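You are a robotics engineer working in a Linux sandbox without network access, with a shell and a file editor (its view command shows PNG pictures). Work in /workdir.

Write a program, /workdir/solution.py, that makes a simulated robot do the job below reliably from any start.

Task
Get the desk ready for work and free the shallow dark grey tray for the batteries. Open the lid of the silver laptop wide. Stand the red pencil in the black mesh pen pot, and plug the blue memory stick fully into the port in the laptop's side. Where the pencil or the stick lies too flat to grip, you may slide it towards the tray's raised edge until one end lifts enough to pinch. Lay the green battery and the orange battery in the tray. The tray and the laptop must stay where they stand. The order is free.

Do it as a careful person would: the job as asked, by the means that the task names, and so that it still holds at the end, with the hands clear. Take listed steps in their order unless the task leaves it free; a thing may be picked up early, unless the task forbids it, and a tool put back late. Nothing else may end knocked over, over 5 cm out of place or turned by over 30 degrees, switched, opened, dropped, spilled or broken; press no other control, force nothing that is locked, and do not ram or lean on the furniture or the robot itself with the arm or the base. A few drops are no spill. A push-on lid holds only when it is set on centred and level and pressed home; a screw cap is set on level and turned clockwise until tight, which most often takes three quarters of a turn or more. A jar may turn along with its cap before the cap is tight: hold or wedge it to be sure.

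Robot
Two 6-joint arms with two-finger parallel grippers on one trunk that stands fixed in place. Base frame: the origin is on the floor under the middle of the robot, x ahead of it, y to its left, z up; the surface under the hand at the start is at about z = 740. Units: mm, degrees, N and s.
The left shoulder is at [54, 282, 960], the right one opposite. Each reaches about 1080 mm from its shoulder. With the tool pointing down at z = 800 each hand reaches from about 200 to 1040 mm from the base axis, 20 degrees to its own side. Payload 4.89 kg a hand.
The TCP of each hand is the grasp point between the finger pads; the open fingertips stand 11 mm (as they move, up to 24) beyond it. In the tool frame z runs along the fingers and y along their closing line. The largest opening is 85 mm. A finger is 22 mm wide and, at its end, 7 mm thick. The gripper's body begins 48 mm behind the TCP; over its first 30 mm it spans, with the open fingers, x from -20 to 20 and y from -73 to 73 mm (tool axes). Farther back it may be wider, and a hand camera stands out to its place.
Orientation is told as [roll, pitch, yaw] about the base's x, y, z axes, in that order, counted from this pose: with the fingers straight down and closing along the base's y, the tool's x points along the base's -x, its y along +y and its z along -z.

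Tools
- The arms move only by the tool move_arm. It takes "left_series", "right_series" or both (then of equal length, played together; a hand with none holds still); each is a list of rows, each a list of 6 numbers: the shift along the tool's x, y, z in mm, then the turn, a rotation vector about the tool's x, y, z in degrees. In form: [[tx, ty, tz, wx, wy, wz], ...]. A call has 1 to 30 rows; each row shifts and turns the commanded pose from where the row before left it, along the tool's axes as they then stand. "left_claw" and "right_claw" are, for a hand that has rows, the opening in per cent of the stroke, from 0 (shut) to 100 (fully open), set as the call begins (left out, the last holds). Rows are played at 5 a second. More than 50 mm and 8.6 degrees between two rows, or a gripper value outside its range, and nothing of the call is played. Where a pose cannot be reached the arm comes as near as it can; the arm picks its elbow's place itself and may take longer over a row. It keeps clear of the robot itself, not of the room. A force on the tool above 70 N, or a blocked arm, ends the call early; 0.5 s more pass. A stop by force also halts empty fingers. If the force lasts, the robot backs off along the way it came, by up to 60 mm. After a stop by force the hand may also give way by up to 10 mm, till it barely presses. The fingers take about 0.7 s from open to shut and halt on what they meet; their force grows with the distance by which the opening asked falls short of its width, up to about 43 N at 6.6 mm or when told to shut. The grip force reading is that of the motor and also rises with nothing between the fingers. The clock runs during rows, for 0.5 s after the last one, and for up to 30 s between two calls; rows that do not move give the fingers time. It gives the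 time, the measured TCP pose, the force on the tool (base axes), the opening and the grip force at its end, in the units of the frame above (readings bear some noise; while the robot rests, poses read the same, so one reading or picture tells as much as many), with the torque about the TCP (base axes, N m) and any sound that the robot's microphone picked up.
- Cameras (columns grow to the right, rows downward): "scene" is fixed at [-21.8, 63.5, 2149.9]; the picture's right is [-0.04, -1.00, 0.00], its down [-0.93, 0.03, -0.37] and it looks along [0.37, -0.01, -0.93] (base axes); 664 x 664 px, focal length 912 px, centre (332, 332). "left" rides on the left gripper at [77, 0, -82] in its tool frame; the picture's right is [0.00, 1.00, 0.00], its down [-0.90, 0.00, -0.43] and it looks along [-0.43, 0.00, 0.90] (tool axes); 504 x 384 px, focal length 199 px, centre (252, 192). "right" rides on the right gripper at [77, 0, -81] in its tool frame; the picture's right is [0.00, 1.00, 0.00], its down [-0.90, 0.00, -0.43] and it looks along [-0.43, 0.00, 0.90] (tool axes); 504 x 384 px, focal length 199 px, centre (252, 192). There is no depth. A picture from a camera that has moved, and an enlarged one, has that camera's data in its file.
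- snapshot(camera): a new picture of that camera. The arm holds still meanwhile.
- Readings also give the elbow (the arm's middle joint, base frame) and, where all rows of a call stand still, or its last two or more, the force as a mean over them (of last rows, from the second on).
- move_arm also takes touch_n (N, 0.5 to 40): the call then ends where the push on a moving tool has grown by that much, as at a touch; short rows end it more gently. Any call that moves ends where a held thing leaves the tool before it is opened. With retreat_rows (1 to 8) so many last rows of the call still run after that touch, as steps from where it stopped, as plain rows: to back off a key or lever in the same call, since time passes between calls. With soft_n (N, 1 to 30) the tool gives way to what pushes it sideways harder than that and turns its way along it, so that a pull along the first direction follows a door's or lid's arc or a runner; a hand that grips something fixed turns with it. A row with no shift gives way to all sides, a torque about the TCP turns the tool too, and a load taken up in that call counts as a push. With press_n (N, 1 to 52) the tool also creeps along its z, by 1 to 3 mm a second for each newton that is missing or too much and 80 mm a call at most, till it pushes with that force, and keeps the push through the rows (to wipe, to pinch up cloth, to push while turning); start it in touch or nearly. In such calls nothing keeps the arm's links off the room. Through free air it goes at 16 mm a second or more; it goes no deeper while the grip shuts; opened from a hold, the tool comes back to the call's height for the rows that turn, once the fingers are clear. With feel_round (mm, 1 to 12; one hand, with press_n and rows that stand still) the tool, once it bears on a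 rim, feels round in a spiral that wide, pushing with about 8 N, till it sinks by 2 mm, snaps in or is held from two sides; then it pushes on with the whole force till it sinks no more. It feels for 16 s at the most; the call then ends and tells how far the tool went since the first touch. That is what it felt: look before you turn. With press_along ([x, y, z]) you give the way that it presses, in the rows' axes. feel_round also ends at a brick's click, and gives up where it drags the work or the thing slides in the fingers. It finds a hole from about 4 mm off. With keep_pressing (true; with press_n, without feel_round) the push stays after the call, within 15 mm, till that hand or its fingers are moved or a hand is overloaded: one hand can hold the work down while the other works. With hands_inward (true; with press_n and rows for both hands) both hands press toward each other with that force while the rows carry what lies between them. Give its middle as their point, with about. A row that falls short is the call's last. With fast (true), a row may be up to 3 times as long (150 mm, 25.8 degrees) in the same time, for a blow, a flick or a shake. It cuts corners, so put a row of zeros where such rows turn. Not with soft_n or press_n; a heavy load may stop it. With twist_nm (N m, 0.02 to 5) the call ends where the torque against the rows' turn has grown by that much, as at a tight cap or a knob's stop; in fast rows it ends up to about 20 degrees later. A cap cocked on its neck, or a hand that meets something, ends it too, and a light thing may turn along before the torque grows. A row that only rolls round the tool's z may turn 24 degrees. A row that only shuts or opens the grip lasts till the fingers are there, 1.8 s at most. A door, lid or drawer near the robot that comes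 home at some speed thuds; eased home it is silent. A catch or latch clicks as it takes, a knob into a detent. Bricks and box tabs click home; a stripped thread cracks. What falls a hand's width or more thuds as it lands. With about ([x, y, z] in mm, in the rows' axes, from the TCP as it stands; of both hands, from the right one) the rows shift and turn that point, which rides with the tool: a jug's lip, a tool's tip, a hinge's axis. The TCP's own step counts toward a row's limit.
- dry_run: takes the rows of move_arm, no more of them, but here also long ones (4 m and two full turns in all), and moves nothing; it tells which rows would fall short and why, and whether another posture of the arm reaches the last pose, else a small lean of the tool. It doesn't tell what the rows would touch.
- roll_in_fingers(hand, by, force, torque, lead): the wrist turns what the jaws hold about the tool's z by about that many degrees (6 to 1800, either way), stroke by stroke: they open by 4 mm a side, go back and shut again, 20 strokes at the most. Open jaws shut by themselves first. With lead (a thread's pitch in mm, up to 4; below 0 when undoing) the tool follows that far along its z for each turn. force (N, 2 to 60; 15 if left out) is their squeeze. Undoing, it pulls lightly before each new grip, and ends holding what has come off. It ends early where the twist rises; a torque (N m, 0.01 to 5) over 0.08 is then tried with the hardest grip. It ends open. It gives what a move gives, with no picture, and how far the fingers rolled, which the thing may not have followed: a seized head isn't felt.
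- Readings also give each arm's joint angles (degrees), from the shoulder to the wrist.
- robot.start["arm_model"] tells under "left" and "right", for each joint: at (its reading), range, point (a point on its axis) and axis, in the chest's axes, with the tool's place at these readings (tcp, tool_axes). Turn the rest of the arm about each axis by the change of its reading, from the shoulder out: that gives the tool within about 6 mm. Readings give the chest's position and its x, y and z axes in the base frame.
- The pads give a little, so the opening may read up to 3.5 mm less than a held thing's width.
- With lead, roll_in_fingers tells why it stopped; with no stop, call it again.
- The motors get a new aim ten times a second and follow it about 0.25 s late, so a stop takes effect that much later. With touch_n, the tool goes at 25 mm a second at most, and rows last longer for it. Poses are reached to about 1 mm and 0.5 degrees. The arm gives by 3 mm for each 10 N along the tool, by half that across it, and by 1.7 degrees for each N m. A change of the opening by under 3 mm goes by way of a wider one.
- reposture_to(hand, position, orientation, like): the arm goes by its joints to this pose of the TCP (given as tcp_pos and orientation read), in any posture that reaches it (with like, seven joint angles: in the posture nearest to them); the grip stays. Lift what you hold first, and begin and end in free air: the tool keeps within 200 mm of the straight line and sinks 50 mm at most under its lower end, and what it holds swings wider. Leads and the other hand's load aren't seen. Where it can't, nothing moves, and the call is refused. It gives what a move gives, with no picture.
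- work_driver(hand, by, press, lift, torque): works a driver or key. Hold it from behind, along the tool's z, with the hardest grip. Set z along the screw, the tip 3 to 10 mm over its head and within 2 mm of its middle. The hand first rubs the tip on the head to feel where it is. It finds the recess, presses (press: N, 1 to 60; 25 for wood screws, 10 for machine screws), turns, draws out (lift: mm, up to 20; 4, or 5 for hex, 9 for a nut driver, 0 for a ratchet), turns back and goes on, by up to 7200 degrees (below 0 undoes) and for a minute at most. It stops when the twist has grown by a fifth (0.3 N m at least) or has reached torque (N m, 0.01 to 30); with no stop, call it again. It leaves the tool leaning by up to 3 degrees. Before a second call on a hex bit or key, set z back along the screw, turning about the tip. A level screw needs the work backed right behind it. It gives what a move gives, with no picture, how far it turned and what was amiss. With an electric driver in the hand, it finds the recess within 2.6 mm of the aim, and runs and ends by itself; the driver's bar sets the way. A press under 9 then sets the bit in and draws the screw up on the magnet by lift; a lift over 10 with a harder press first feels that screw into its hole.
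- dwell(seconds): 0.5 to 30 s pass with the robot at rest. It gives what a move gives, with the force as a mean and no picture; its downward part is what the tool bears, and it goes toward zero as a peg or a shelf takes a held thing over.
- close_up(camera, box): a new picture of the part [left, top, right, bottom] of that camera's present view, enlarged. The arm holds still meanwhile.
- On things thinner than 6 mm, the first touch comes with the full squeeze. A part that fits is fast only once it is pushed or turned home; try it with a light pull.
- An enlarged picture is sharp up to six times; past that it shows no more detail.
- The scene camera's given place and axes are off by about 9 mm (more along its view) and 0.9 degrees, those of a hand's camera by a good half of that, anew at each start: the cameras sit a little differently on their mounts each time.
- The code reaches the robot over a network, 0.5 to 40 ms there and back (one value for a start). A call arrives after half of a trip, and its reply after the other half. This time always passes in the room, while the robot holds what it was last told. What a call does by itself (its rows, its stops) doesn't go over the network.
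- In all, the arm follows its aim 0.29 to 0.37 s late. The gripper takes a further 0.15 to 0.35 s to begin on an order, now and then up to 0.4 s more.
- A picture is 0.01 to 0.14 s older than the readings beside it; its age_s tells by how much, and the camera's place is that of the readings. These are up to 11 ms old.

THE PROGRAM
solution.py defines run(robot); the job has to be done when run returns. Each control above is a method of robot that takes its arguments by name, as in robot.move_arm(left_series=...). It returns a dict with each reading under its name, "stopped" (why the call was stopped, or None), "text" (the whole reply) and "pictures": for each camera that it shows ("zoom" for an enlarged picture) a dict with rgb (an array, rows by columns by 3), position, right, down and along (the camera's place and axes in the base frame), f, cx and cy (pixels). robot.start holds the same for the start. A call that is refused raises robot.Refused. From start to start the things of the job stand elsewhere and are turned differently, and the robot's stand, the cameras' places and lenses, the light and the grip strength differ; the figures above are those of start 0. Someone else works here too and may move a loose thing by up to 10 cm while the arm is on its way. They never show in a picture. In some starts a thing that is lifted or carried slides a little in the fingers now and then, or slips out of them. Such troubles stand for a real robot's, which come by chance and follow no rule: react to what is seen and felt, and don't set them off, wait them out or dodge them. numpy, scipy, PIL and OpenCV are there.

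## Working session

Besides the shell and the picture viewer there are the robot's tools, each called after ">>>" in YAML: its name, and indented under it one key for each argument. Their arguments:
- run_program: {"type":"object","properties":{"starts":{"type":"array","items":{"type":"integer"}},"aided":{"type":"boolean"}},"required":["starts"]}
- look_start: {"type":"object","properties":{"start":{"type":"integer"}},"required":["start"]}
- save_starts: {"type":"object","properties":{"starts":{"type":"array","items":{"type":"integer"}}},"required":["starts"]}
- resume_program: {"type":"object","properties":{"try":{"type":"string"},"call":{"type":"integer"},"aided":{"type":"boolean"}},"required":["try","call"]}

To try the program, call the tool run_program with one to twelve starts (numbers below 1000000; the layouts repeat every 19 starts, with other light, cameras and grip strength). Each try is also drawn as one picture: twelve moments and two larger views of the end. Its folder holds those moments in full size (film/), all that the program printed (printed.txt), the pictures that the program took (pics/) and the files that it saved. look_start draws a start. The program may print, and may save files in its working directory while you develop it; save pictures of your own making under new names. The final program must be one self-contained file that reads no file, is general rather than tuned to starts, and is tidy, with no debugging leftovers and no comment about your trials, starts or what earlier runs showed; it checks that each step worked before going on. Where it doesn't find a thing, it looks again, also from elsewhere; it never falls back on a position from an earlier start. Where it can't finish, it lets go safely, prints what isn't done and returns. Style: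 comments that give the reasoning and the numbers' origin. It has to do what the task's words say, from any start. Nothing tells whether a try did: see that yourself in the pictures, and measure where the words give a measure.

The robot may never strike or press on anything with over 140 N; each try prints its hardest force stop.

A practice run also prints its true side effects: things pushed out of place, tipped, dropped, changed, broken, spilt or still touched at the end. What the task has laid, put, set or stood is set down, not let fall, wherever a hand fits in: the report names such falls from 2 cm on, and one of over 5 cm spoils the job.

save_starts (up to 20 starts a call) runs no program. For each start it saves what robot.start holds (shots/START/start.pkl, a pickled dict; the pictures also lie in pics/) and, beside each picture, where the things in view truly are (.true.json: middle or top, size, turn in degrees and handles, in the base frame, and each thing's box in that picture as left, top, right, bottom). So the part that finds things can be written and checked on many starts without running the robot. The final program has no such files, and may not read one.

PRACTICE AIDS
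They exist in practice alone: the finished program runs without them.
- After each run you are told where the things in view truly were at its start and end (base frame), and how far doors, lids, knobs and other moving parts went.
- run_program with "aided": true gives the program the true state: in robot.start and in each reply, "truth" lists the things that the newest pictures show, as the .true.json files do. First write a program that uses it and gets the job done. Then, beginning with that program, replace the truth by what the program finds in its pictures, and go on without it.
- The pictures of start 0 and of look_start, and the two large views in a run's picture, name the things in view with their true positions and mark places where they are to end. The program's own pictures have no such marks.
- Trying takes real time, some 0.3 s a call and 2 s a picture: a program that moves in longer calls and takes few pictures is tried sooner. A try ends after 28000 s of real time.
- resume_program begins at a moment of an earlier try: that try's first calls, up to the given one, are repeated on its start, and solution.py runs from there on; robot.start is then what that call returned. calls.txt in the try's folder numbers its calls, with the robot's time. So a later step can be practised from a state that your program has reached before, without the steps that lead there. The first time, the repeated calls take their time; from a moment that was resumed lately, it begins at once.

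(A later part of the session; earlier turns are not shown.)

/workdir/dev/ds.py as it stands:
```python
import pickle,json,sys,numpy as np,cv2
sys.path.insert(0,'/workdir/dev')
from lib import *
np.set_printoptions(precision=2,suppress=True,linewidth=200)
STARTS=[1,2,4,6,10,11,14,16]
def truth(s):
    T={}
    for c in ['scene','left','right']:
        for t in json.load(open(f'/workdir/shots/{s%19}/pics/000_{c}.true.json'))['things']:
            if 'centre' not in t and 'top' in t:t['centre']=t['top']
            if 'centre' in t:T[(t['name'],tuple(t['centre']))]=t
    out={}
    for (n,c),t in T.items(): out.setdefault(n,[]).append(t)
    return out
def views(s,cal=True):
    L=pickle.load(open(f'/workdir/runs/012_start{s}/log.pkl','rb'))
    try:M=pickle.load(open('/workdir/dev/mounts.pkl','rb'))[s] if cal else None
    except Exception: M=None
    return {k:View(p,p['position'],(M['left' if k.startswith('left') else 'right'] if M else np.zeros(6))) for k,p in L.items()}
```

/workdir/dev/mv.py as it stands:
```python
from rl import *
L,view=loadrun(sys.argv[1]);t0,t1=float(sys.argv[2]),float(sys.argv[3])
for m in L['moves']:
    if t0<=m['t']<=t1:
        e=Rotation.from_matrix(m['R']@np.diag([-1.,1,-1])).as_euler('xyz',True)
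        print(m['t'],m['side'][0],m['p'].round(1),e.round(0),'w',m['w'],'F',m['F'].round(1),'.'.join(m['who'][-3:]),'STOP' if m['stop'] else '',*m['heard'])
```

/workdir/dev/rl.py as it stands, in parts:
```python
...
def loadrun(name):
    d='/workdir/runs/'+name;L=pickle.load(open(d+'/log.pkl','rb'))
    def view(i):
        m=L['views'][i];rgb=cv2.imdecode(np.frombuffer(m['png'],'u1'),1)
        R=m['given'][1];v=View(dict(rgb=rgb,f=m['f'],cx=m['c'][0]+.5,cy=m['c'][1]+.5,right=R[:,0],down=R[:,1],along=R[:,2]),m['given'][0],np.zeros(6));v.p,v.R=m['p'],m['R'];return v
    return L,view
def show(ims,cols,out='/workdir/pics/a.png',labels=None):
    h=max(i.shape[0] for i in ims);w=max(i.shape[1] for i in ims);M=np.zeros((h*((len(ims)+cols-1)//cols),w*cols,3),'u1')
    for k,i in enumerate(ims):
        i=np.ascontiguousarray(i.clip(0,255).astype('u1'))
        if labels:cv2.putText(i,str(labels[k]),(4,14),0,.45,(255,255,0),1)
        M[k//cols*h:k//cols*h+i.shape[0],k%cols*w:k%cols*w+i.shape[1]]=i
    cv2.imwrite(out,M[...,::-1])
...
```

View /workdir/runs/017_start12/film.png

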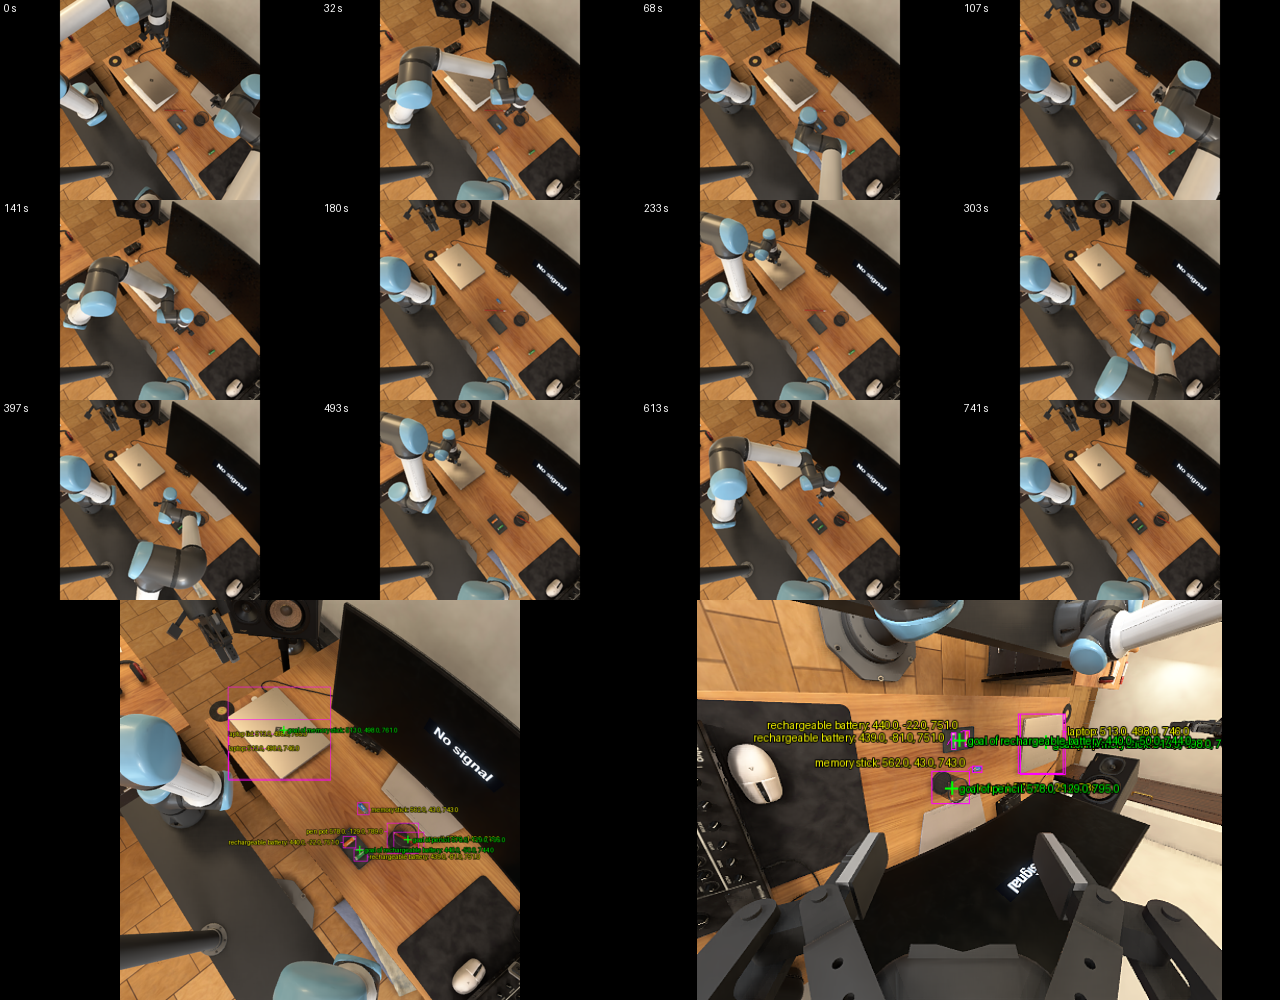

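```bash
cd /workdir/dev; for r in 015_start1 015_start4 016_start1; do echo == $r; grep -n -i "SHORT\|lid" ../runs/$r/printed.txt | cut -c1-420; done; for r in 015_start2 015_start3 015_start5 016_start7 016_start8 016_start9 017_start11 017_start13 017_start14 017_start15 017_start17 017_start18; do echo == $r; python mv.py $r 0 200 | grep -i "open_lid" | cut -c1-150;  python rl.py $r | grep -i "laptop" | cut -c1-200; done
```

```text
== 015_start1
1:Trying to open the laptop's lid: the right arm could not reach a pose.
3:   port [ 0.9 -2.3  0. ] bias 0.3 slid [-3. -0.  0.] c 1.9
4:   port [0.3 0.3 0. ] bias 0.4 slid [-0.  0.  0.] c 1.93
== 015_start4
1:Trying to open the laptop's lid: the right arm could not reach a pose.
2:   port [-1.9 -0.   0. ] bias 1.9 slid [-4.1  0.   0. ] c 1.42
== 016_start1
1:   SHORT ['open_lid', 'travel', 'go'] ['right hand out of reach, approached as far as the arm can: row 14 (row 14: the arm would meet the other arm; short by 26.0 mm and 2.0 degrees)']
2:Trying to open the laptop's lid: the right arm could not reach a pose.
3:   port [-1.4  0.4  0. ] bias -1.1 slid [-1.5  0.   0. ] c 1.94
== 015_start2
81.6 r [302.9 153.7 852.4] [ -0. -55.  39.] w 0.0 F [1.1 0.3 0. ] open_lid.travel.go 
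85.1 r [372.2 157.1 833.5] [ -0. -55.  40.] w 0.0 F [-2.  -0.4  0.5] run.attempt.open_lid 
100.9 r [669.7 178.9 977.1] [ -0. -55.  39.] w 0.0 F [-2.1  1.   2.5] run.attempt.open_lid 
102.2 r [599.7 172.9 977.2] [ -0. -55.  39.] w 0.0 F [-0.2  0.   0. ] attempt.open_lid.go 
[7] t40 get_bearings.find_laptop:  laptop [478.9 204.6] 4.5 lid24.4 q0.58;
[15] t112 open_lid.note_laptop:  laptop [484.1 199.9] 4.8 lid12.1 q0.33;  laptop [476.  200.5] 3.7 lid114.9 q0.55;
== 015_start3
81.3 r [308.9 248.4 854.2] [ -0. -55.  39.] w 0.0 F [ 0.4 -0.1 -0.5] open_lid.travel.go 
84.8 r [373.4 253.6 835.8] [ -0. -55.  39.] w 0.0 F [-0.2  0.4 -0.5] run.attempt.open_lid 
100.4 r [671.8 275.7 975.6] [  0. -55.  39.] w 0.0 F [-2.1  0.7  2.3] run.attempt.open_lid 
101.6 r [603.2 272.6 972.5] [  0. -55.  39.] w 0.0 F [ 0.1 -0.1  0.1] attempt.open_lid.go 
[7] t39 get_bearings.find_laptop:  laptop [478.3 304. ] 3.9 lid24.7 q0.64;
[15] t111 open_lid.note_laptop:  laptop [485.7 301.1] 3.4 lid12.1 q0.31;  laptop [476.  303.1] 3.4 lid115.2 q0.63;
== 015_start5
79.2 r [354.8 250.7 850.8] [  0. -55.  39.] w 0.0 F [ 0.6 -0.3  0.5] open_lid.travel.go 
82.7 r [422.4 256.7 828.9] [  0. -55.  39.] w 0.0 F [-0.9 -0.4  0. ] run.attempt.open_lid 
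98.5 r [721.  281.7 978.2] [  0. -55.  39.] w 0.0 F [-2.3  0.3  2.9] run.attempt.open_lid 
99.8 r [651.4 277.2 976. ] [  0. -55.  39.] w 0.0 F [-0.2 -0.2 -0.1] attempt.open_lid.go 
[7] t40 get_bearings.find_laptop:  laptop [530.1 307.8] 4.5 lid24.0 q0.54;
[15] t110 open_lid.note_laptop:  laptop [536.4 302.1] 5.3 lid12.1 q0.33;  laptop [528.2 302.7] 4.8 lid114.2 q0.56;
== 016_start7
82.5 r [302.3 204.5 850.9] [ -0. -55.  39.] w 0.0 F [ 0.  -0.3  0.3] open_lid.travel.go 
85.9 r [368.7 206.7 832. ] [  0. -55.  39.] w 0.0 F [-0.2 -0.4 -0.9] run.attempt.open_lid 
102.0 r [673.1 227.5 975.1] [ -0. -55.  39.] w 0.0 F [-2.   0.7  2. ] run.attempt.open_lid 
103.2 r [601.8 222.2 972.4] [ -0. -55.  39.] w 0.0 F [ 1.2 -0.5 -0.8] attempt.open_lid.go 
[8] t40 get_bearings.find_laptop:  laptop [475.6 254.4] 3.7 lid23.9 q0.57;
[17] t113 open_lid.note_laptop:  laptop [482.5 254. ] 3.2 lid13.2 q0.29;  laptop [474.5 252.4] 3.4 lid113.9 q0.60;
== 016_start8
85.7 r [301.1 203.9 853.2] [  0. -55.  39.] w 0.0 F [ 0.4  0.1 -0.1] open_lid.travel.go 
89.2 r [366.9 205.8 833.6] [  0. -55.  39.] w 0.0 F [-0.5 -1.  -0.5] run.attempt.open_lid 
105.4 r [672.4 227.4 974. ] [  0. -55.  39.] w 0.0 F [-1.4  0.7  2.7] run.attempt.open_lid 
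106.7 r [604.8 224.9 974.3] [  0. -55.  39.] w 0.0 F [ 0.2 -0.5  1. ] attempt.open_lid.go 
[8] t42 get_bearings.find_laptop:  laptop [476.6 254. ] 3.9 lid24.1 q0.63;
[17] t116 open_lid.note_laptop:  laptop [485.5 252.6] 3.5 lid12.5 q0.29;  laptop [475.8 254.5] 3.5 lid113.9 q0.73;
== 016_start9
81.9 r [303.4 149.6 856.5] [  0. -55.  39.] w 0.0 F [-0.1  0.2  0. ] open_lid.travel.go 
85.3 r [370.  153.5 834.5] [  0. -55.  39.] w 0.0 F [-0.4  0.2 -0.1] run.attempt.open_lid 
101.2 r [673.8 175.2 973.8] [  0. -55.  39.] w 0.0 F [-1.2 -0.2  2. ] run.attempt.open_lid 
102.3 r [604.3 170.2 972.9] [  0. -55.  39.] w 0.0 F [-0.6 -0.4  0. ] attempt.open_lid.go 
[8] t41 get_bearings.find_laptop:  laptop [475.9 202.7] 4.1 lid25.2 q0.58;
[17] t111 open_lid.note_laptop:  laptop [475.7 203.6] 4.3 lid12.2 q0.31;  laptop [474.  204.2] 4.2 lid114.3 q0.60;
== 017_start11
97.0 r [318.9 131.3 850.4] [ -0. -55.  44.] w 0.0 F [0.6 0.7 1.1] open_lid.travel.go 
99.9 r [371.5 134.7 834.1] [ -0. -55.  44.] w 0.0 F [-2.8  1.1 -0.3] run.attempt.open_lid 
115.8 r [674.7 156.1 975. ] [ -0. -55.  44.] w 0.0 F [-1.9  1.5  0.8] run.attempt.open_lid 
117.1 r [606.1 150.9 972.9] [ -0. -55.  44.] w 0.0 F [ 0.   0.5 -0.1] attempt.open_lid.go 
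[8] t48 get_bearings.find_laptop:  laptop [476.4 204.1] 4.0 lid24.8 q0.71;
[17] t127 open_lid.note_laptop:  laptop [483.3 201.9] 3.7 lid12.1 q0.33;  laptop [473.4 205.6] 3.7 lid114.6 q0.68;
== 017_start13
97.0 r [323.2 180.2 846.9] [  0. -55.  44.] w 0.1 F [ 0.  -0.6  0.6] open_lid.travel.go 
100.1 r [371.7 183.8 834.7] [  0. -55.  44.] w 0.1 F [ 0.4 -0.2  0. ] run.attempt.open_lid STOP
101.4 r [302.7 178.8 835.9] [  0. -55.  44.] w 0.1 F [-0.2 -0.1  0.1] attempt.open_lid.go 
[8] t48 get_bearings.find_laptop:  laptop [478.2 253.8] 4.1 lid24.5 q0.67;
== 017_start14
95.6 r [373.  178.7 849.9] [ -0. -55.  44.] w 0.0 F [-0.1 -0.3 -0.6] open_lid.travel.go 
98.6 r [422.7 182.6 834.8] [ -0. -55.  44.] w 0.0 F [-0.2  0.4  0.2] run.attempt.open_lid STOP
99.8 r [352.4 181.6 836.5] [ -0. -55.  44.] w 0.0 F [ 0.8 -0.7 -0.2] attempt.open_lid.go 
124.3 r [365.3 183.9 843. ] [  0. -55.  44.] w 0.1 F [-0.1  0.1 -0.3] open_lid.travel.go 
127.2 r [418.6 188.  829.3] [  0. -55.  44.] w 0.1 F [ 0.2 -0.5  0.4] run.attempt.open_lid 
143.3 r [724.8 210.5 975.3] [  0. -55.  44.] w 0.1 F [-2.4  0.2  2.3] run.attempt.open_lid 
144.6 r [656.4 202.2 975.6] [  0. -55.  44.] w 0.1 F [0.  0.7 0. ] attempt.open_lid.go 
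[8] t47 get_bearings.find_laptop:  laptop [527.8 254.3] 3.9 lid25.0 q0.66;
[17] t110 open_lid.note_laptop:  laptop [528.6 255.1] 4.0 lid23.5 q0.41;  laptop [523.8 253.8] 4.0 lid27.2 q0.39;
[18] t154 open_lid.note_laptop:  laptop [529.5 262.7] 0.9 lid12.3 q0.36;  laptop [526.2 252.6] 4.4 lid114.4 q0.67;
== 017_start15
96.4 r [372.8 184.2 847.6] [  0. -55.  44.] w 0.0 F [-0.3 -0.2 -1. ] open_lid.travel.go 
99.5 r [420.9 188.4 834.3] [  0. -55.  44.] w 0.0 F [ 0.3 -0.1  0.4] run.attempt.open_lid STOP
100.8 r [349.5 181.4 837. ] [  0. -55.  44.] w 0.0 F [0.6 0.1 0.6] attempt.open_lid.go 
125.3 r [366.4 180.7 845.7] [ -0. -55.  44.] w 0.0 F [-0.1 -1.2  0.2] open_lid.travel.go 
128.3 r [421.1 183.9 832.6] [ -0. -55.  44.] w 0.0 F [-1.6 -0.2  1. ] run.attempt.open_lid 
144.4 r [726.2 202.7 974.8] [ -0. -55.  44.] w 0.0 F [-2.1  1.2  1. ] run.attempt.open_lid 
145.7 r [658.9 195.1 974.8] [ -0. -55.  44.] w 0.0 F [ 0.6  0.2 -0.5] attempt.open_lid.go 
[8] t47 get_bearings.find_laptop:  laptop [527.  254.8] 3.9 lid24.9 q0.65;
[17] t111 open_lid.note_laptop:  laptop [526.8 254.8] 4.0 lid23.8 q0.47;  laptop [520.7 252.8] 4.0 lid30.0 q0.37;
[18] t155 open_lid.note_laptop:  laptop [525.4 265.2] 1.6 lid12.5 q0.29;  laptop [525.2 254.1] 4.0 lid114.7 q0.71;
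== 017_start17
96.5 r [321.9 179.9 853.1] [  0. -55.  44.] w 0.1 F [ 0.  -1.  -0.5] open_lid.travel.go 
99.6 r [373.5 183.7 837.6] [  0. -55.  44.] w 0.1 F [-0.2  0.3  0. ] run.attempt.open_lid STOP
100.8 r [302.2 181.5 835.2] [  0. -55.  44.] w 0.1 F [0.1 0.2 1.1] attempt.open_lid.go 
[8] t48 get_bearings.find_laptop:  laptop [476.7 254.2] 4.1 lid24.9 q0.66;
== 017_start18
95.4 r [373.5 186.1 853.9] [  0. -55.  44.] w 0.0 F [-0.9 -0.3  0.4] open_lid.travel.go 
98.4 r [423.5 187.4 838.4] [  0. -55.  44.] w 0.0 F [-1.4  0.7  1.6] run.attempt.open_lid STOP
99.7 r [351.5 182.2 836.9] [  0. -55.  44.] w 0.0 F [ 0.3 -0.9  0.8] attempt.open_lid.go 
123.9 r [371.3 176.8 843. ] [ -0. -55.  44.] w 0.3 F [ 0.8 -0.4 -0.1] open_lid.travel.go 
126.8 r [421.5 177.4 829.1] [ -1. -55.  44.] w 0.3 F [ 0.6  0.  -0.4] run.attempt.open_lid 
142.8 r [726.5 199.7 972.1] [ -0. -55.  44.] w 0.3 F [-2.9  0.6  1. ] run.attempt.open_lid 
144.1 r [657.4 196.6 973. ] [ -0. -55.  44.] w 0.3 F [0.1 0.5 0.3] attempt.open_lid.go 
[8] t48 get_bearings.find_laptop:  laptop [527.7 254.2] 4.0 lid24.9 q0.66;
[17] t110 open_lid.note_laptop:  laptop [527.  253.9] 4.0 lid24.0 q0.44;  laptop [522.7 253.3] 4.2 lid27.1 q0.38;
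[18] t154 open_lid.note_laptop:  laptop [533.4 250.1] 4.2 lid12.1 q0.34;  laptop [526.  251.5] 4.3 lid115.6 q0.65;
```

```bash
cd /workdir/dev; for r in 017_start14 017_start16 017_start11 017_start15 017_start18; do echo == $r; cat ../runs/$r/printed.txt | cut -c1-200;  python mv.py $r 0 900 | grep -i "push_home\|settle" | grep " l " | cut -c1-150 | tail -22; done
```

```text
== 017_start14
Trying to open the laptop's lid: the lid stands at 23 degrees.
   port [0.7 4.5 0. ] bias -0.8 slid [ 1.5 -0.   0. ] c 1.91
   port [ 0.2 -0.4  0. ] bias -0.3 slid [-0.2  0.   0. ] c 1.82
   push 0.0 [-2.7  0.8  0.3] False
   port [-0.2 -0.1  0. ] bias -0.3 slid [-1.5  0.   0. ] c 1.88
   246.0 left ['plug_in', 'push_home']  ['heard: snap']
   push 1.2 [-1.6  0.4  2. ] True
   248.0 left ['push_home', 'grip'] None ['heard: pop']
   gap 1.9 0.83
   depth -2.231397455470787
All done.
time 456.7
217.1 l [553.8 479.3 775.7] [  0.   0. -86.] w 16.7 F [-0.4  0.5 -0.1] push_home.settle.go 
218.3 l [552.  478.  774.5] [  0.   0. -86.] w 16.7 F [ 0.4 -0.6 -0.1] push_home.settle.go 
219.5 l [553.3 477.8 773.7] [ -0.   0. -86.] w 16.7 F [ 0.4 -1.2 -0.3] push_home.settle.go 
220.7 l [554.3 478.4 773.6] [ -0.   0. -86.] w 16.7 F [ 0.3  0.  -0.2] push_home.settle.go 
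222.6 l [553.8 468.2 773.9] [ -0.   0. -86.] w 16.7 F [-0.3  0.4 -0.2] plug_in.push_home.go 
223.8 l [554.3 468.4 769.1] [  0.  -0. -86.] w 16.7 F [0.7 0.8 4.4] push_home.settle.go 
225.0 l [553.8 468.5 768.9] [  0.  -0. -86.] w 16.7 F [ 2.3 -1.1  9.5] push_home.settle.go 
226.2 l [553.6 468.3 767.7] [  0.  -0. -86.] w 16.7 F [ 1.8  1.  10. ] push_home.settle.go 
227.5 l [553.7 468.  767.4] [  0.   1. -86.] w 16.7 F [-1.1  1.1 11.8] push_home.settle.go 
230.9 l [554.8 461.3 767.4] [  0.   1. -86.] w 16.7 F [ 0.6 -0.5 -0.5] attempt.plug_in.push_home STOP
232.5 l [554.8 470.7 767.3] [  0.   1. -86.] w 16.7 F [0.1 0.5 0.3] plug_in.push_home.go 
233.5 l [553.9 470.3 773.5] [  0.   1. -86.] w 16.7 F [-0.5  0.4 -0.4] plug_in.push_home.go 
234.8 l [552.6 478.1 774.6] [ -0.   0. -86.] w 16.7 F [-0.3  0.5 -0.3] push_home.settle.go 
236.0 l [552.8 478.4 773.5] [  0.  -0. -86.] w 16.7 F [ 0.7  0.1 -0.2] push_home.settle.go 
237.2 l [553.7 478.7 773.5] [ -0.   0. -86.] w 16.7 F [0.8 1.  0.4] push_home.settle.go 
238.4 l [552.1 479.  774.4] [ -0.   0. -86.] w 16.7 F [0.  0.4 0.1] push_home.settle.go 
240.0 l [553.1 470.  775.5] [  0.  -0. -85.] w 16.7 F [ 0.  -0.9  0.1] plug_in.push_home.go 
241.3 l [552.7 470.7 768.3] [  0.  -0. -85.] w 16.7 F [-0.4 -0.1 -0.6] push_home.settle.go 
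242.5 l [553.2 469.9 768. ] [ -0.   0. -86.] w 16.7 F [-0.5 -1.  -0.4] push_home.settle.go 
246.0 l [554.3 461.8 770.3] [ -0.   1. -86.] w 16.7 F [1.4 0.3 1. ] attempt.plug_in.push_home STOP heard: snap
248.0 l [553.7 461.4 769.2] [  0.   0. -86.] w 25.4 F [-0.3  0.1  0.5] plug_in.push_home.grip  heard: pop
249.6 l [552.8 462.  814.6] [  0.   0. -86.] w 25.4 F [-0.9 -0.5 -0.1] plug_in.push_home.go 
== 017_start16
   port [2.1 4.3 0. ] bias -0.2 slid [-3.8  0.   0. ] c 1.82
   port [-0.4 -0.2  0. ] bias 0.0 slid [ 0.1 -0.   0. ] c 1.84
   202.5 left ['plug_in', 'push_home']  ['heard: snap']
   push 0.0 [1.5 0.  0.2] True
   204.6 left ['push_home', 'grip'] None ['heard: pop']
   gap 1.4 0.84
   depth -1.7628654298619195
All done.
time 422.7
170.0 l [ 440.  -177.4  768.6] [ 0.  0. 90.] w 29.4 F [ 0.3 -0.4  0.1] pick.settle.go 
171.3 l [ 440.  -177.4  769.7] [-0. -0. 90.] w 29.4 F [ 0.5 -0.1  0.9] pick.settle.go 
172.5 l [ 439.4 -175.9  768.8] [-1.  0. 90.] w 29.4 F [ 0.1 -0.1 -0.1] pick.settle.go 
173.8 l [ 439.9 -177.4  768.6] [ 0.  0. 90.] w 29.4 F [-0.5 -0.4 -0.3] pick.settle.go 
184.0 l [493.6 357.9 798.6] [ -0.   0. -67.] w 17.1 F [-0.3 -0.5  0. ] push_home.travel.go 
186.2 l [499.8 431.3 773.1] [ -0.   0. -86.] w 17.1 F [-0.2  0.  -0.1] push_home.travel.go 
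187.5 l [499.7 431.3 773.2] [ -0.   0. -86.] w 17.1 F [ 0.1 -0.4  0.2] push_home.settle.go 
188.7 l [499.2 432.  774. ] [ -0.   0. -86.] w 17.1 F [ 0.6 -0.9  0.9] push_home.settle.go 
190.0 l [498.5 431.2 773.9] [ -0.   0. -86.] w 17.1 F [-0.3 -0.8 -0.8] push_home.settle.go 
191.2 l [498.5 431.  775. ] [  0.  -0. -86.] w 16.6 F [-0.4 -0.1  0.1] push_home.settle.go 
192.9 l [502.8 433.4 774.9] [  0.  -0. -86.] w 16.6 F [0.2 1.  0.2] push_home.settle.go 
194.6 l [503.1 424.4 774.9] [  0.  -0. -86.] w 16.6 F [ 0.   0.4 -0.5] plug_in.push_home.go 
195.8 l [502.8 424.1 768. ] [  0.  -0. -86.] w 16.6 F [-0.2  0.5 -0.4] push_home.settle.go 
197.0 l [503.7 423.4 767.9] [  0.   0. -86.] w 16.6 F [-0.4 -0.5  0.5] push_home.settle.go 
198.3 l [503.2 424.  767.2] [  0.   0. -86.] w 16.6 F [0.  1.3 0. ] push_home.settle.go 
202.5 l [504.1 412.3 767.8] [  0.   0. -86.] w 16.6 F [-0.5  0.4 -0.5] attempt.plug_in.push_home STOP heard: snap
204.6 l [504.1 412.4 767.8] [  0.  -0. -86.] w 25.9 F [ 0.  -0.3 -0.1] plug_in.push_home.grip  heard: pop
206.4 l [504.2 412.2 813.2] [  0.  -0. -86.] w 25.9 F [-0.1 -0.7 -0.1] plug_in.push_home.go 
== 017_start11
   port [3.8 4.5 0. ] bias 1.0 slid [-1.5  0.   0. ] c 2.02
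   port [-0.  -0.2  0. ] bias 0.9 slid [-0. -0.  0.] c 1.96
   237.0 left ['plug_in', 'push_home']  ['heard: snap']
   push 0.0 [0.9 0.5 0.3] True
   gap -0.2 0.9
   depth -13.23147312085363
All done.
time 440.3
164.9 l [ 441.1 -174.8  771. ] [  0. -30. -90.] w 28.8 F [ 0.1  0.4 -0.6] pick.settle.go 
166.2 l [ 439.3 -175.6  771.4] [  0. -30. -90.] w 28.8 F [-0.7  0.2 -0.1] pick.settle.go 
167.5 l [ 440.1 -175.8  771.7] [ -0. -30. -90.] w 28.8 F [ 0.5 -1.1 -0.2] pick.settle.go 
211.2 l [441.4 430.  765.2] [  0.   0. -86.] w 28.7 F [-0.2  0.4  0. ] pick.settle.go 
217.5 l [499.  433.8 775.1] [  0.   0. -86.] w 16.8 F [-0.1 -0.2 -0.5] push_home.travel.go 
218.8 l [499.  433.8 775.2] [  0.   0. -86.] w 16.8 F [ 0.2 -0.2  0.1] push_home.settle.go 
220.1 l [498.4 432.8 775.2] [  0.   0. -86.] w 16.8 F [-0.2  0.5 -0.3] push_home.settle.go 
221.4 l [498.4 432.8 775.1] [  0.   0. -86.] w 16.8 F [ 0.4 -0.4  0.2] push_home.settle.go 
222.7 l [498.3 434.  774.6] [  0.   0. -86.] w 16.8 F [ 0.7  0.  -0.7] push_home.settle.go 
224.5 l [503.  431.9 774.1] [  0.   0. -86.] w 16.8 F [ 0.4  0.  -0.4] push_home.settle.go 
225.8 l [502.9 431.9 775.4] [  0.   0. -86.] w 16.8 F [-0.7  0.2  0.4] push_home.settle.go 
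227.1 l [502.4 431.  775.3] [  0.   0. -86.] w 16.8 F [ 0.6 -0.1 -0.5] push_home.settle.go 
228.4 l [502.3 430.9 774.5] [  0.   0. -86.] w 16.8 F [-0.4  1.1 -0.3] push_home.settle.go 
230.1 l [504.  420.6 774.2] [  0.   0. -86.] w 16.8 F [0.6 0.4 0. ] plug_in.push_home.go 
231.4 l [503.9 420.7 767.4] [  0.   0. -86.] w 16.8 F [ 0.6  0.9 -0.8] push_home.settle.go 
232.7 l [503.  421.3 768.3] [  0.   0. -86.] w 16.8 F [-0.2  0.6  0.4] push_home.settle.go 
237.0 l [504.5 410.5 768.3] [  0.   0. -86.] w 16.8 F [1.2 1.8 0.6] attempt.plug_in.push_home STOP heard: snap
239.1 l [503.2 410.3 768.4] [  0.   0. -86.] w 25.9 F [-0.1  0.6  0.1] plug_in.push_home.grip 
241.0 l [503.3 410.1 813.6] [  0.   0. -86.] w 25.9 F [-0.6 -0.3 -0.7] plug_in.push_home.go 
== 017_start15
Trying to open the laptop's lid: the lid stands at 24 degrees.
   port [1.9 4.  0. ] bias 0.4 slid [-2. -0.  0.] c 1.7
   port [-0.3  0.2  0. ] bias 0.1 slid [0.3 0.  0. ] c 1.72
   235.6 left ['plug_in', 'push_home']  ['heard: snap']
   push 0.0 [0.6 0.1 0.5] True
   gap -0.1 0.91
   depth -0.3161459534529928
All done.
time 449.4
198.8 l [ 490.2 -126.6  769.7] [-0.  0. 90.] w 29.4 F [ 0.2 -0.8  0.5] pick.settle.go 
200.2 l [ 489.9 -126.6  767.8] [ 0.  0. 90.] w 29.4 F [-0.4 -0.1  0.4] pick.settle.go 
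201.5 l [ 490.2 -126.6  768.7] [-0.  0. 90.] w 29.4 F [ 0.3  0.4 -0.3] pick.settle.go 
212.1 l [543.1 424.3 799.9] [  0.  -0. -70.] w 17.0 F [-0.7 -0.3 -0.4] push_home.travel.go 
214.2 l [550.1 481.4 774.7] [  0.   0. -86.] w 17.0 F [0.  0.  0.6] push_home.travel.go 
215.5 l [550.2 481.4 774.8] [  0.   0. -86.] w 17.0 F [-0.6 -0.3  0.9] push_home.settle.go 
216.8 l [548.3 481.5 774.4] [  0.  -0. -86.] w 17.0 F [ 0.5  0.4 -0.8] push_home.settle.go 
218.2 l [548.3 481.5 774.4] [  0.  -0. -86.] w 17.0 F [-0.3  0.3  0. ] push_home.settle.go 
219.5 l [548.3 482.5 774.5] [  0.  -0. -86.] w 17.0 F [-0.8 -0.3 -0.2] push_home.settle.go 
221.3 l [552.3 483.2 774.3] [  0.  -0. -86.] w 17.0 F [ 0.6 -0.3  0.4] push_home.settle.go 
222.6 l [553.1 481.7 775.1] [  0.   0. -86.] w 17.0 F [ 0.2 -0.1  0.1] push_home.settle.go 
223.9 l [553.1 482.5 773.9] [ -0.   0. -86.] w 17.0 F [-0.6 -0.2 -0.8] push_home.settle.go 
225.9 l [553.4 472.9 773.8] [  0.  -0. -86.] w 17.0 F [ 1.1 -0.4  0.3] plug_in.push_home.go 
227.2 l [553.5 473.  766.4] [  0.  -0. -86.] w 17.0 F [-0.6  0.5 -0.1] push_home.settle.go 
228.5 l [553.  471.6 767.4] [ -0.   0. -86.] w 17.0 F [ 0.4 -0.1  0. ] push_home.settle.go 
229.8 l [554.  471.9 768.5] [  0.  -0. -86.] w 17.0 F [-0.5  0.4 -0.4] push_home.settle.go 
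231.2 l [554.1 471.9 766.2] [  0.  -0. -86.] w 17.0 F [ 0.2 -0.4 -0.7] push_home.settle.go 
235.6 l [554.5 461.7 767.8] [  0.   0. -86.] w 17.0 F [-0.8  0.6  0.5] attempt.plug_in.push_home STOP heard: snap
237.9 l [554.4 461.9 766.9] [  0.   0. -86.] w 25.6 F [ 0.2 -0.2  0.5] plug_in.push_home.grip 
239.8 l [554.1 459.8 811. ] [  0.   0. -86.] w 25.6 F [ 1.  -0.1 -0.5] plug_in.push_home.go 
== 017_start18
Trying to open the laptop's lid: the lid stands at 24 degrees.
   port [0.1 4.6 0. ] bias -0.0 slid [ 1.3 -0.   0. ] c 2.04
   port [-0.9 -0.3  0. ] bias 0.0 slid [0.4 0.  0. ] c 1.95
   push 0.0 [-1.6 -0.4  1.2] False
   port [0.8 0.3 0. ] bias -0.1 slid [-0.7 -0.   0. ] c 1.89
   push 1.2 [-1.9  1.4 -0.3] False
   port [-0.2 -0.1  0. ] bias -0.1 slid [-0.2 -0.   0. ] c 1.91
   push -1.2 [-7.3  0.8  1.1] False
Trying to plug in the memory stick: the memory stick is no longer where it was seen.
   port [-0.6  4.5  0. ] bias -0.1 slid [-0.8  0.   0. ] c 1.98
   port [ 0.3 -0.1  0. ] bias 0.1 slid [-0.6 -0.   0. ] c 1.9
   384.3 left ['plug_in', 'push_home']  ['heard: snap']
   push 0.0 [ 0.7 -0.   0.7] True
   gap 0.0 0.88
   depth -2.7968003492440916
All done.
time 586.5
264.4 l [554.  478.1 774.1] [  0.   0. -86.] w 16.7 F [ 0.3 -0.2 -0.3] plug_in.push_home.go 
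352.1 l [389.2 489.4 764.7] [ -0.  -0. -85.] w 29.2 F [-0.5 -0.3 -0.2] pick.settle.go 
353.4 l [389.4 490.2 764.7] [  0.   0. -85.] w 29.2 F [0.7 0.  0.8] pick.settle.go 
354.6 l [390.6 490.1 765.6] [  0.   0. -85.] w 29.2 F [-0.3 -0.6  0.4] pick.settle.go 
355.9 l [389.3 490.1 765.4] [ -0.  -0. -85.] w 29.2 F [-0.9 -0.1  0.3] pick.settle.go 
362.9 l [548.3 482.1 775.1] [  0.  -0. -85.] w 16.9 F [ 0.3 -0.4  0.2] push_home.travel.go 
364.1 l [548.3 482.1 775.1] [  0.  -0. -85.] w 16.9 F [ 0.5  0.1 -0.1] push_home.settle.go 
365.4 l [548.7 479.  776. ] [  0.  -0. -86.] w 16.9 F [0.8 0.8 0.3] push_home.settle.go 
366.6 l [548.9 479.8 775. ] [ -0.  -0. -85.] w 16.9 F [-0.1  0.9  0.2] push_home.settle.go 
367.8 l [548.  479.1 775. ] [  0.   0. -86.] w 16.9 F [ 1.1  1.1 -0.3] push_home.settle.go 
369.6 l [552.4 479.3 775.9] [  0.   0. -86.] w 16.9 F [-0.1  0.2  0.1] push_home.settle.go 
370.8 l [552.6 481.5 774.2] [  0.   0. -86.] w 16.9 F [ 0.4 -0.6  1.1] push_home.settle.go 
372.1 l [552.5 480.6 774.3] [  0.  -0. -85.] w 16.9 F [-0.3  0.4 -0.4] push_home.settle.go 
373.3 l [553.2 480.4 774.9] [  0.  -0. -86.] w 16.9 F [-0.2  0.1  0.3] push_home.settle.go 
375.1 l [554.2 471.1 775.6] [  0.  -0. -86.] w 16.9 F [-0.3  0.1  0.1] plug_in.push_home.go 
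376.3 l [554.5 471.1 767.9] [  0.   0. -86.] w 16.9 F [-0.5  0.4  0.3] push_home.settle.go 
377.5 l [552.7 471.7 767.3] [  0.  -0. -86.] w 16.9 F [ 0.2  0.4 -0.1] push_home.settle.go 
378.8 l [553.9 471.5 768.3] [ -0.   0. -86.] w 16.9 F [ 0.  -0.5 -0.2] push_home.settle.go 
380.0 l [553.9 471.7 768.4] [  0.  -0. -85.] w 16.9 F [ 0.2  0.2 -0.2] push_home.settle.go 
384.3 l [554.3 460.8 768.6] [  0.  -0. -86.] w 16.9 F [-0.5  0.2 -0.6] attempt.plug_in.push_home STOP heard: snap
386.4 l [553.4 460.9 768.3] [  0.  -0. -86.] w 26.1 F [0.1 0.2 0.2] plug_in.push_home.grip 
388.2 l [554.3 460.4 812.6] [  0.  -0. -86.] w 26.1 F [ 0.4 -0.3 -0.1] plug_in.push_home.go 
```

```bash
cd /workdir/dev; ls ../runs/017_start16; grep -n "20[0-9]\.[0-9]" ../runs/017_start16/calls.txt | cut -c1-260 | head; python rl.py 017_start16 | grep -n "push_home\|pick\." | cut -c1-200; python rl.py 017_start14 | grep "push_home" | cut -c1-200; python rl.py 017_start18 | grep "push_home" | cut -c1-200; python rl.py 017_start15 | grep "push_home" | cut -c1-200
```

```text
calls.txt
film
film.png
log.pkl
pics
printed.txt
solution.py
79:79 202.5 s move_arm
80:80 204.6 s move_arm
81:81 206.4 s move_arm
82:82 206.5 s close_up
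10:[20] t165 pick.locate:  memory [ 439.9 -166.7  743.5] 90 q0.84;
11:[21] t191 push_home.note_held:  memory [499.1 421.1 753.7] -87 q0.83;  fit_port (array([506.17, 382.84, 746.2 ]), 1.816016435623169);
12:[22] t193 push_home.note_held:  memory [503.6 423.6 753.6] -87 q0.85;  fit_port (array([506.09, 383.19, 746.2 ]), 1.83902108669281);
13:[23] t206 plug_in.push_home:  memory [504.1 405.5 746.2] -85 q0.84;
16:[26] t233 pick.locate:  green  [ 535.6 -449.   747. ] -164 q0.74;
22:[32] t293 pick.locate:  orange [ 625.1 -333.9  747. ] -168 q0.78;
28:[38] t358 pick.locate:  pencil [ 382.1 -256.7  743.8] -158 q0.75;
[22] t216 push_home.note_held:  memory [548.2 476.6 754.6] -85 q0.86;  fit_port (array([555.84, 433.15, 746.2 ]), 1.910792350769043);
[23] t221 push_home.note_held:  memory [554.2 473.7 752.7] -84 q0.85;  fit_port (array([555.89, 432.95, 746.2 ]), 1.8217763900756836);
[24] t238 push_home.note_held:  memory [552.2 472.9 753.5] -84 q0.84;  fit_port (array([555.82, 433.14, 746.2 ]), 1.878450632095337);
[25] t250 plug_in.push_home:  memory [552.8 455.9 746.2] -86 q0.83;
[22] t214 push_home.note_held:  memory [549.3 474.  752.5] -86 q0.89;  fit_port (array([556.56, 432.76, 746.2 ]), 2.0407538414001465);
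[23] t219 push_home.note_held:  memory [554.1 473.3 752.4] -86 q0.89;  fit_port (array([556.22, 433.68, 746.2 ]), 1.95026695728302);
[24] t235 push_home.note_held:  memory [552.9 474.  753.1] -86 q0.88;  fit_port (array([556.49, 432.9 , 746.2 ]), 1.894425630569458);
[25] t253 push_home.note_held:  memory [554.  473.5 753. ] -86 q0.88;  fit_port (array([556.4 , 433.06, 746.2 ]), 1.9098460674285889);
[37] t368 push_home.note_held:  memory [548.4 472.4 753.3] -86 q0.87;  fit_port (array([556.38, 433.41, 746.2 ]), 1.983224630355835);
[38] t373 push_home.note_held:  memory [553.8 472.9 753.3] -85 q0.87;  fit_port (array([556.5 , 433.16, 746.2 ]), 1.9007514715194702);
[39] t388 plug_in.push_home:  memory [555.  454.1 746.2] -87 q0.88;
[22] t220 push_home.note_held:  memory [549.3 474.4 753.5] -84 q0.84;  fit_port (array([556.63, 433.37, 746.2 ]), 1.7000768184661865);
[23] t224 push_home.note_held:  memory [553.7 474.9 752.8] -86 q0.86;  fit_port (array([556.52, 433.64, 746.2 ]), 1.717165470123291);
[24] t240 plug_in.push_home:  memory [555.2 454.5 746.2] -86 q0.91;
```

```bash
cd /workdir/dev; cat > t20.py <<'E'
from rl import *
ims=[];lab=[]
for r,ids in (('017_start16',[21,22,23]),('017_start14',[22,23,24,25]),('017_start18',[22,24,25]),('017_start15',[23,24])):
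    L,view=loadrun(r)
    for i in ids: ims.append(view(i).rgb);lab.append(f'{r[4:]} {i}')
show(ims,3,labels=lab)
E
python t20.py
```

```text
(no output)
```

View /workdir/pics/a.png

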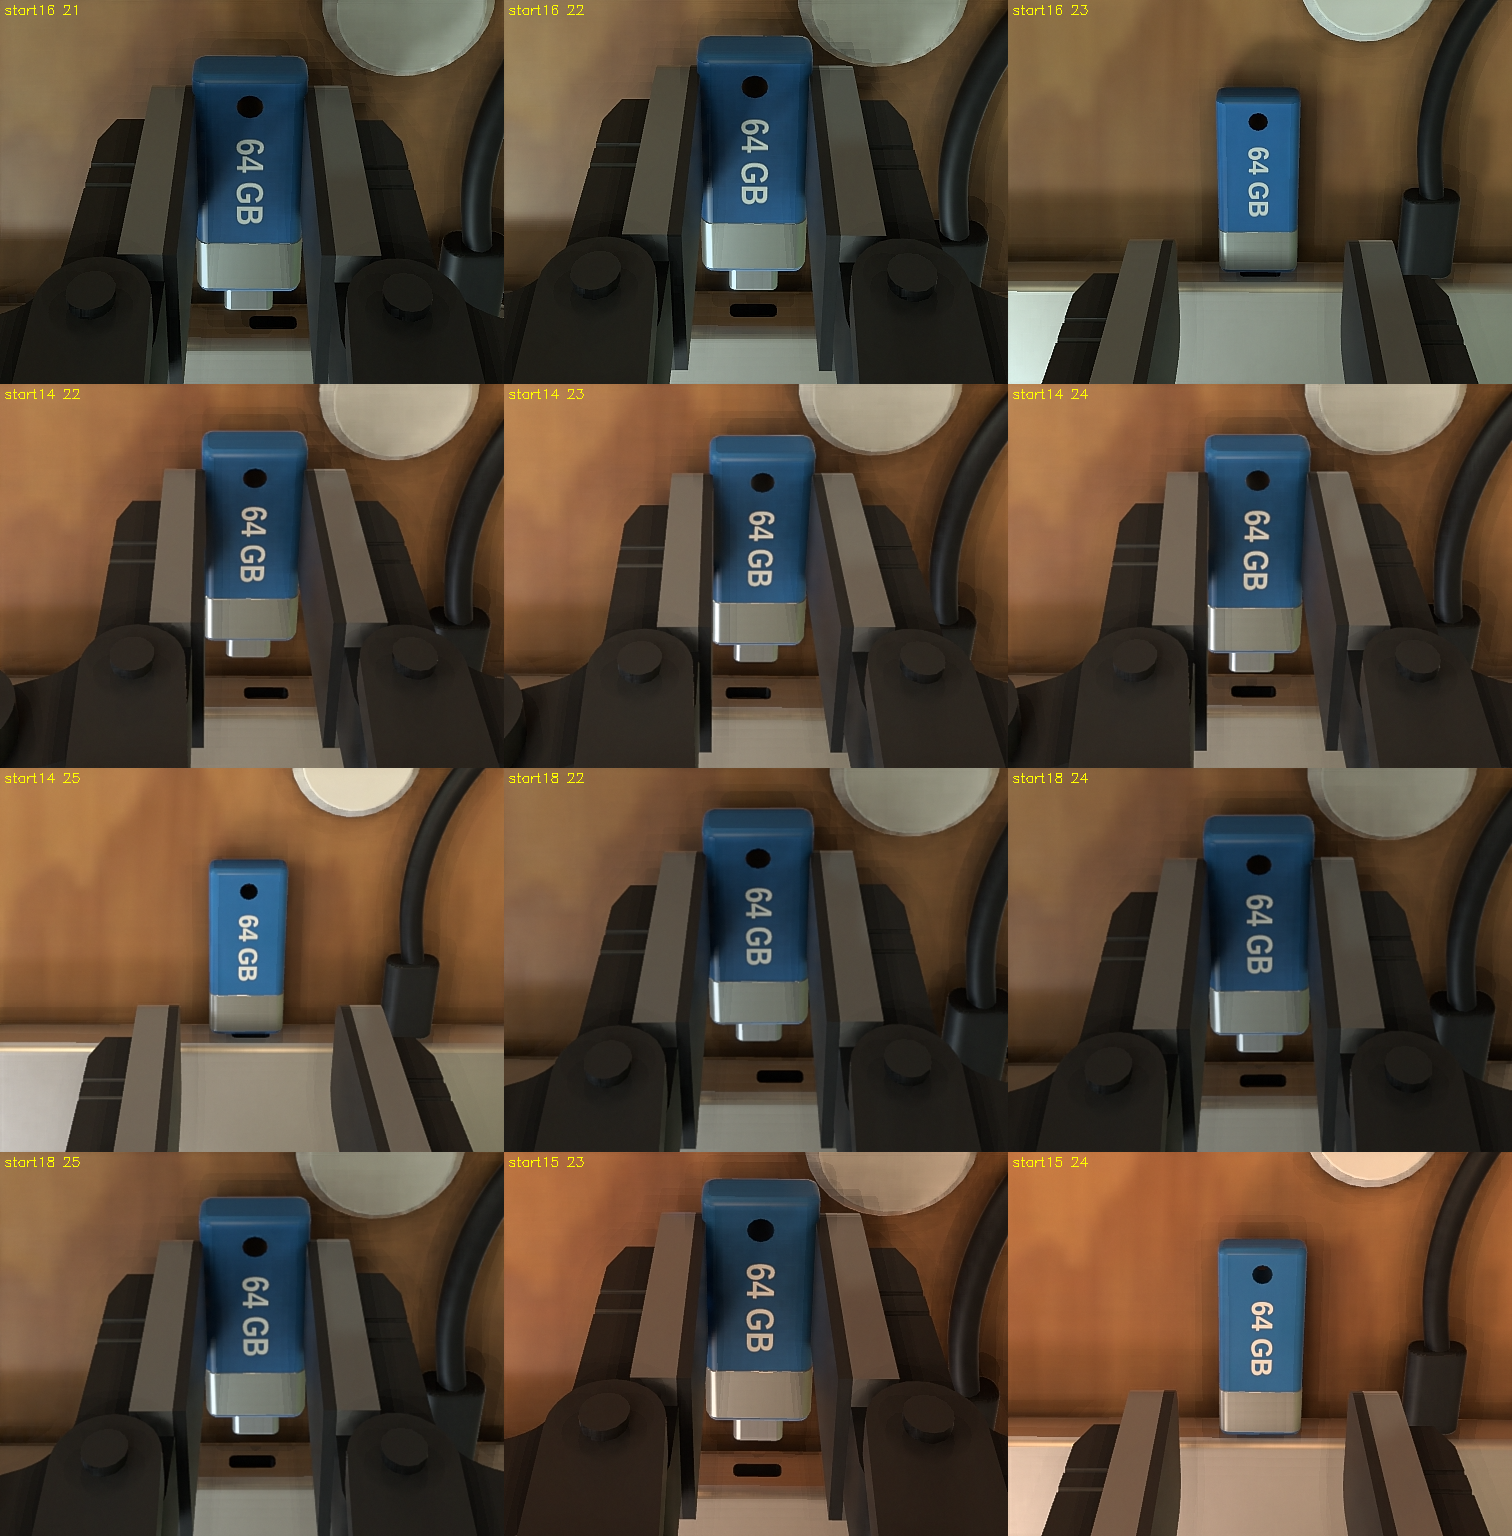

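```bash
cd /workdir; cat > solution.py <<'E'
def show(r,tag):
    print(tag,r['time'],r['left_tcp_pos'],r['left_orientation'],'F',r['left_wrist_force'],'T',r['left_wrist_torque'],'w',r['left_grip_width'],r['left_finger_force'],r['stopped'],[l for l in r['text'].split('\n') if l.startswith('heard')])
def run(robot):
    print(robot.start['text'][:900])
    show(robot.start,'start')
    for i in range(2): show(robot.dwell(seconds=1.5),'dwell')
    for o in (26,):
        show(robot.move_arm(left_series=[[0]*6]*5,left_claw=o/.85),f'open{o}')
    show(robot.dwell(seconds=1),'dwell')
E
```

```text
(no output)
```

>>> resume_program:
  try: "runs/017_start16"
  call: 79

```text
start 16: the program ran to its end; ended at 210 s after 4 calls; force stops 0; side effects: none; picture: runs/018_start16/film.png
truly, at the start (base frame, mm): laptop lid middle [490.0, 205.0, 805.0], turned to 24.4 degrees (shut 0.0, open 130.0); pencil middle [383.0, -256.0, 744.0], turned 22.0 degrees; pen pot middle [545.0, -335.0, 789.0], turned 91.0 degrees; memory stick middle [440.0, -171.0, 747.0], turned 90.0 degrees; laptop middle [478.0, 204.0, 746.0], turned 8.0 degrees; rechargeable battery middle [535.0, -449.0, 747.0], turned 106.0 degrees; battery tray top [440.0, -150.0, 744.0], turned -90.0 degrees; rechargeable battery middle [624.0, -334.0, 747.0], turned 100.0 degrees; curved monitor middle [765.0, -171.0, 1043.0], turned to 0.0 degrees (shut -3.0, open 14.0)
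truly, at the end (base frame, mm): laptop lid middle [650.0, 216.0, 863.0], turned to 113.6 degrees (shut 0.0, open 130.0); pencil middle [383.0, -256.0, 744.0], turned 22.0 degrees; pen pot middle [545.0, -335.0, 789.0], turned 91.0 degrees; memory stick middle [505.0, 406.0, 746.0], turned -166.0 degrees; laptop middle [478.0, 204.0, 746.0], turned 5.0 degrees; rechargeable battery middle [535.0, -449.0, 747.0], turned 106.0 degrees; battery tray top [440.0, -150.0, 744.0], turned -90.0 degrees; rechargeable battery middle [624.0, -334.0, 747.0], turned 100.0 degrees; laptop lead plug middle [541.0, 397.0, 746.0], turned 97.0 degrees; plastic token middle [522.0, 452.0, 742.0], turned -90.0 degrees; recorder record button middle [561.0, 540.0, 773.0], slid to -0.0 (shut 0.0, open 2.0); recorder level dial middle [532.0, 561.0, 775.0], turned to 180.0 degrees (shut 0.0, open 270.0); audio recorder middle [573.0, 559.0, 757.0], turned -91.0 degrees; record coaster middle [385.0, 556.0, 741.0], turned -65.0 degrees; laptop space bar middle [480.0, 204.0, 751.0], slid to -0.0 (shut 0.0, open 1.0); laptop trackpad middle [412.0, 200.0, 751.0], slid to -0.0 (shut 0.0, open 1.0)
truly, parts that move: laptop lid turns from 0 (shut) to 130 (open) degrees: 24.4 at the start, 24.4 to 113.6 on the way, 113.6 at the end; curved monitor turns from -3 (shut) to 14 (open) degrees: 0 at the start, 0 to 0 on the way, 0 at the end; laptop trackpad slides from 0 (shut) to 1 (open) mm: -0 at the start, -0 to -0 on the way, -0 at the end; interface line knob turns from 0 (shut) to 270 (open) degrees: 100 at the start, 100 to 100 on the way, 100 at the end; interface gain knob turns from 0 (shut) to 270 (open) degrees: 0 at the start, 0 to 0 on the way, 0 at the end; interface output knob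 turns from 0 (shut) to 270 (open) degrees: 170 at the start, 170 to 170 on the way, 170 at the end; left mouse button slides from 0 (shut) to 1 (open) mm: -0 at the start, -0 to -0 on the way, -0 at the end; right mouse button slides from 0 (shut) to 1 (open) mm: -0 at the start, -0 to -0 on the way, -0 at the end
time: 202.1
left_tcp_pos: [504.2, 411.8, 767.3]
left_orientation: [0.0, 0.3, -86.2]
left_wrist_force: [0.9, 0.8, 0.1]
left_wrist_torque: [0.11, 0.02, 0.09]
left_grip_width: 16.8
left_finger_force: 28.4
left_joint angles: [-16.3, 20.2, 0.0, 133.0, 153.3, 90.3, -102.6]
left_elbow: [202.4, 452.7, 1359.3]
right_tcp_pos: [399.6, -463.0, 1230.6]
right_orientation: [40.0, 0.2, -0.1]
right_wrist_force: [-1.0, -0.5, 0.3]
right_wrist_torque: [-0.02, -0.03, 0.02]
right_grip_width: 85.2
right_finger_force: 0.0
right_joint angles: [-50.2, -12.7, 0.0, 88.6, 43.0, 65.7, -57.3]
right_elbow: [5.7, -342.1, 1377.4]
left joints allow a turn about the tool's z of: [70.0, -270.0]
chest position: [-0.1, -0.0, 960.1]
chest axes: [[1.0, 0.0, 0.0], [0.0, 1.0, 0.0], [0.0, 0.0, 1.0]]
heard: snap
stopped in row 20 (left hand): the force on the tool changed by as much as was asked; the commanded pose now lies on the 
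start 202.1 [504.2, 411.8, 767.3] [0.0, 0.3, -86.2] F [0.9, 0.8, 0.1] T [0.11, 0.02, 0.09] w 16.8 28.4 stopped in row 20 (left hand): the force on the tool changed by as much as was asked; the commanded pose now lies on the row's line, as far along as the tool got ['heard: snap']
dwell 204.2 [504.1, 411.9, 767.2] [0.2, 0.1, -86.2] F [0.7, -0.9, -3.4] T [0.27, 0.05, 0.09] w 16.8 28.7 None []
dwell 206.2 [504.1, 411.9, 767.2] [0.2, 0.1, -86.2] F [0.6, -0.9, -2.5] T [0.24, 0.05, 0.03] w 16.8 29.1 None []
open26 208.2 [504.1, 412.1, 768.4] [0.2, 0.1, -86.2] F [-0.7, -0.4, 0.2] T [0.02, 0.05, 0.01] w 25.9 0.1 None []
dwell 209.8 [504.1, 412.1, 768.4] [0.2, 0.1, -86.2] F [0.1, 0.9, 0.2] T [0.0, -0.01, 0.0] w 25.9 0.0 None []
```

```bash
cd /workdir; cat > solution.py <<'E'
def show(r,tag):
    print(tag,r['time'],r['left_tcp_pos'],r['left_orientation'],'F',r['left_wrist_force'],'T',r['left_wrist_torque'],'w',r['left_grip_width'],r['left_finger_force'],bool(r['stopped']),[l for l in r['text'].split('\n') if l.startswith('heard')])
def run(robot):
    show(robot.start,'start')
    for o in (25.6,):
        show(robot.move_arm(left_series=[[0]*6]*5,left_claw=o/.85),f'open{o}')
    show(robot.dwell(seconds=1),'dwell')
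E
```

```text
(no output)
```

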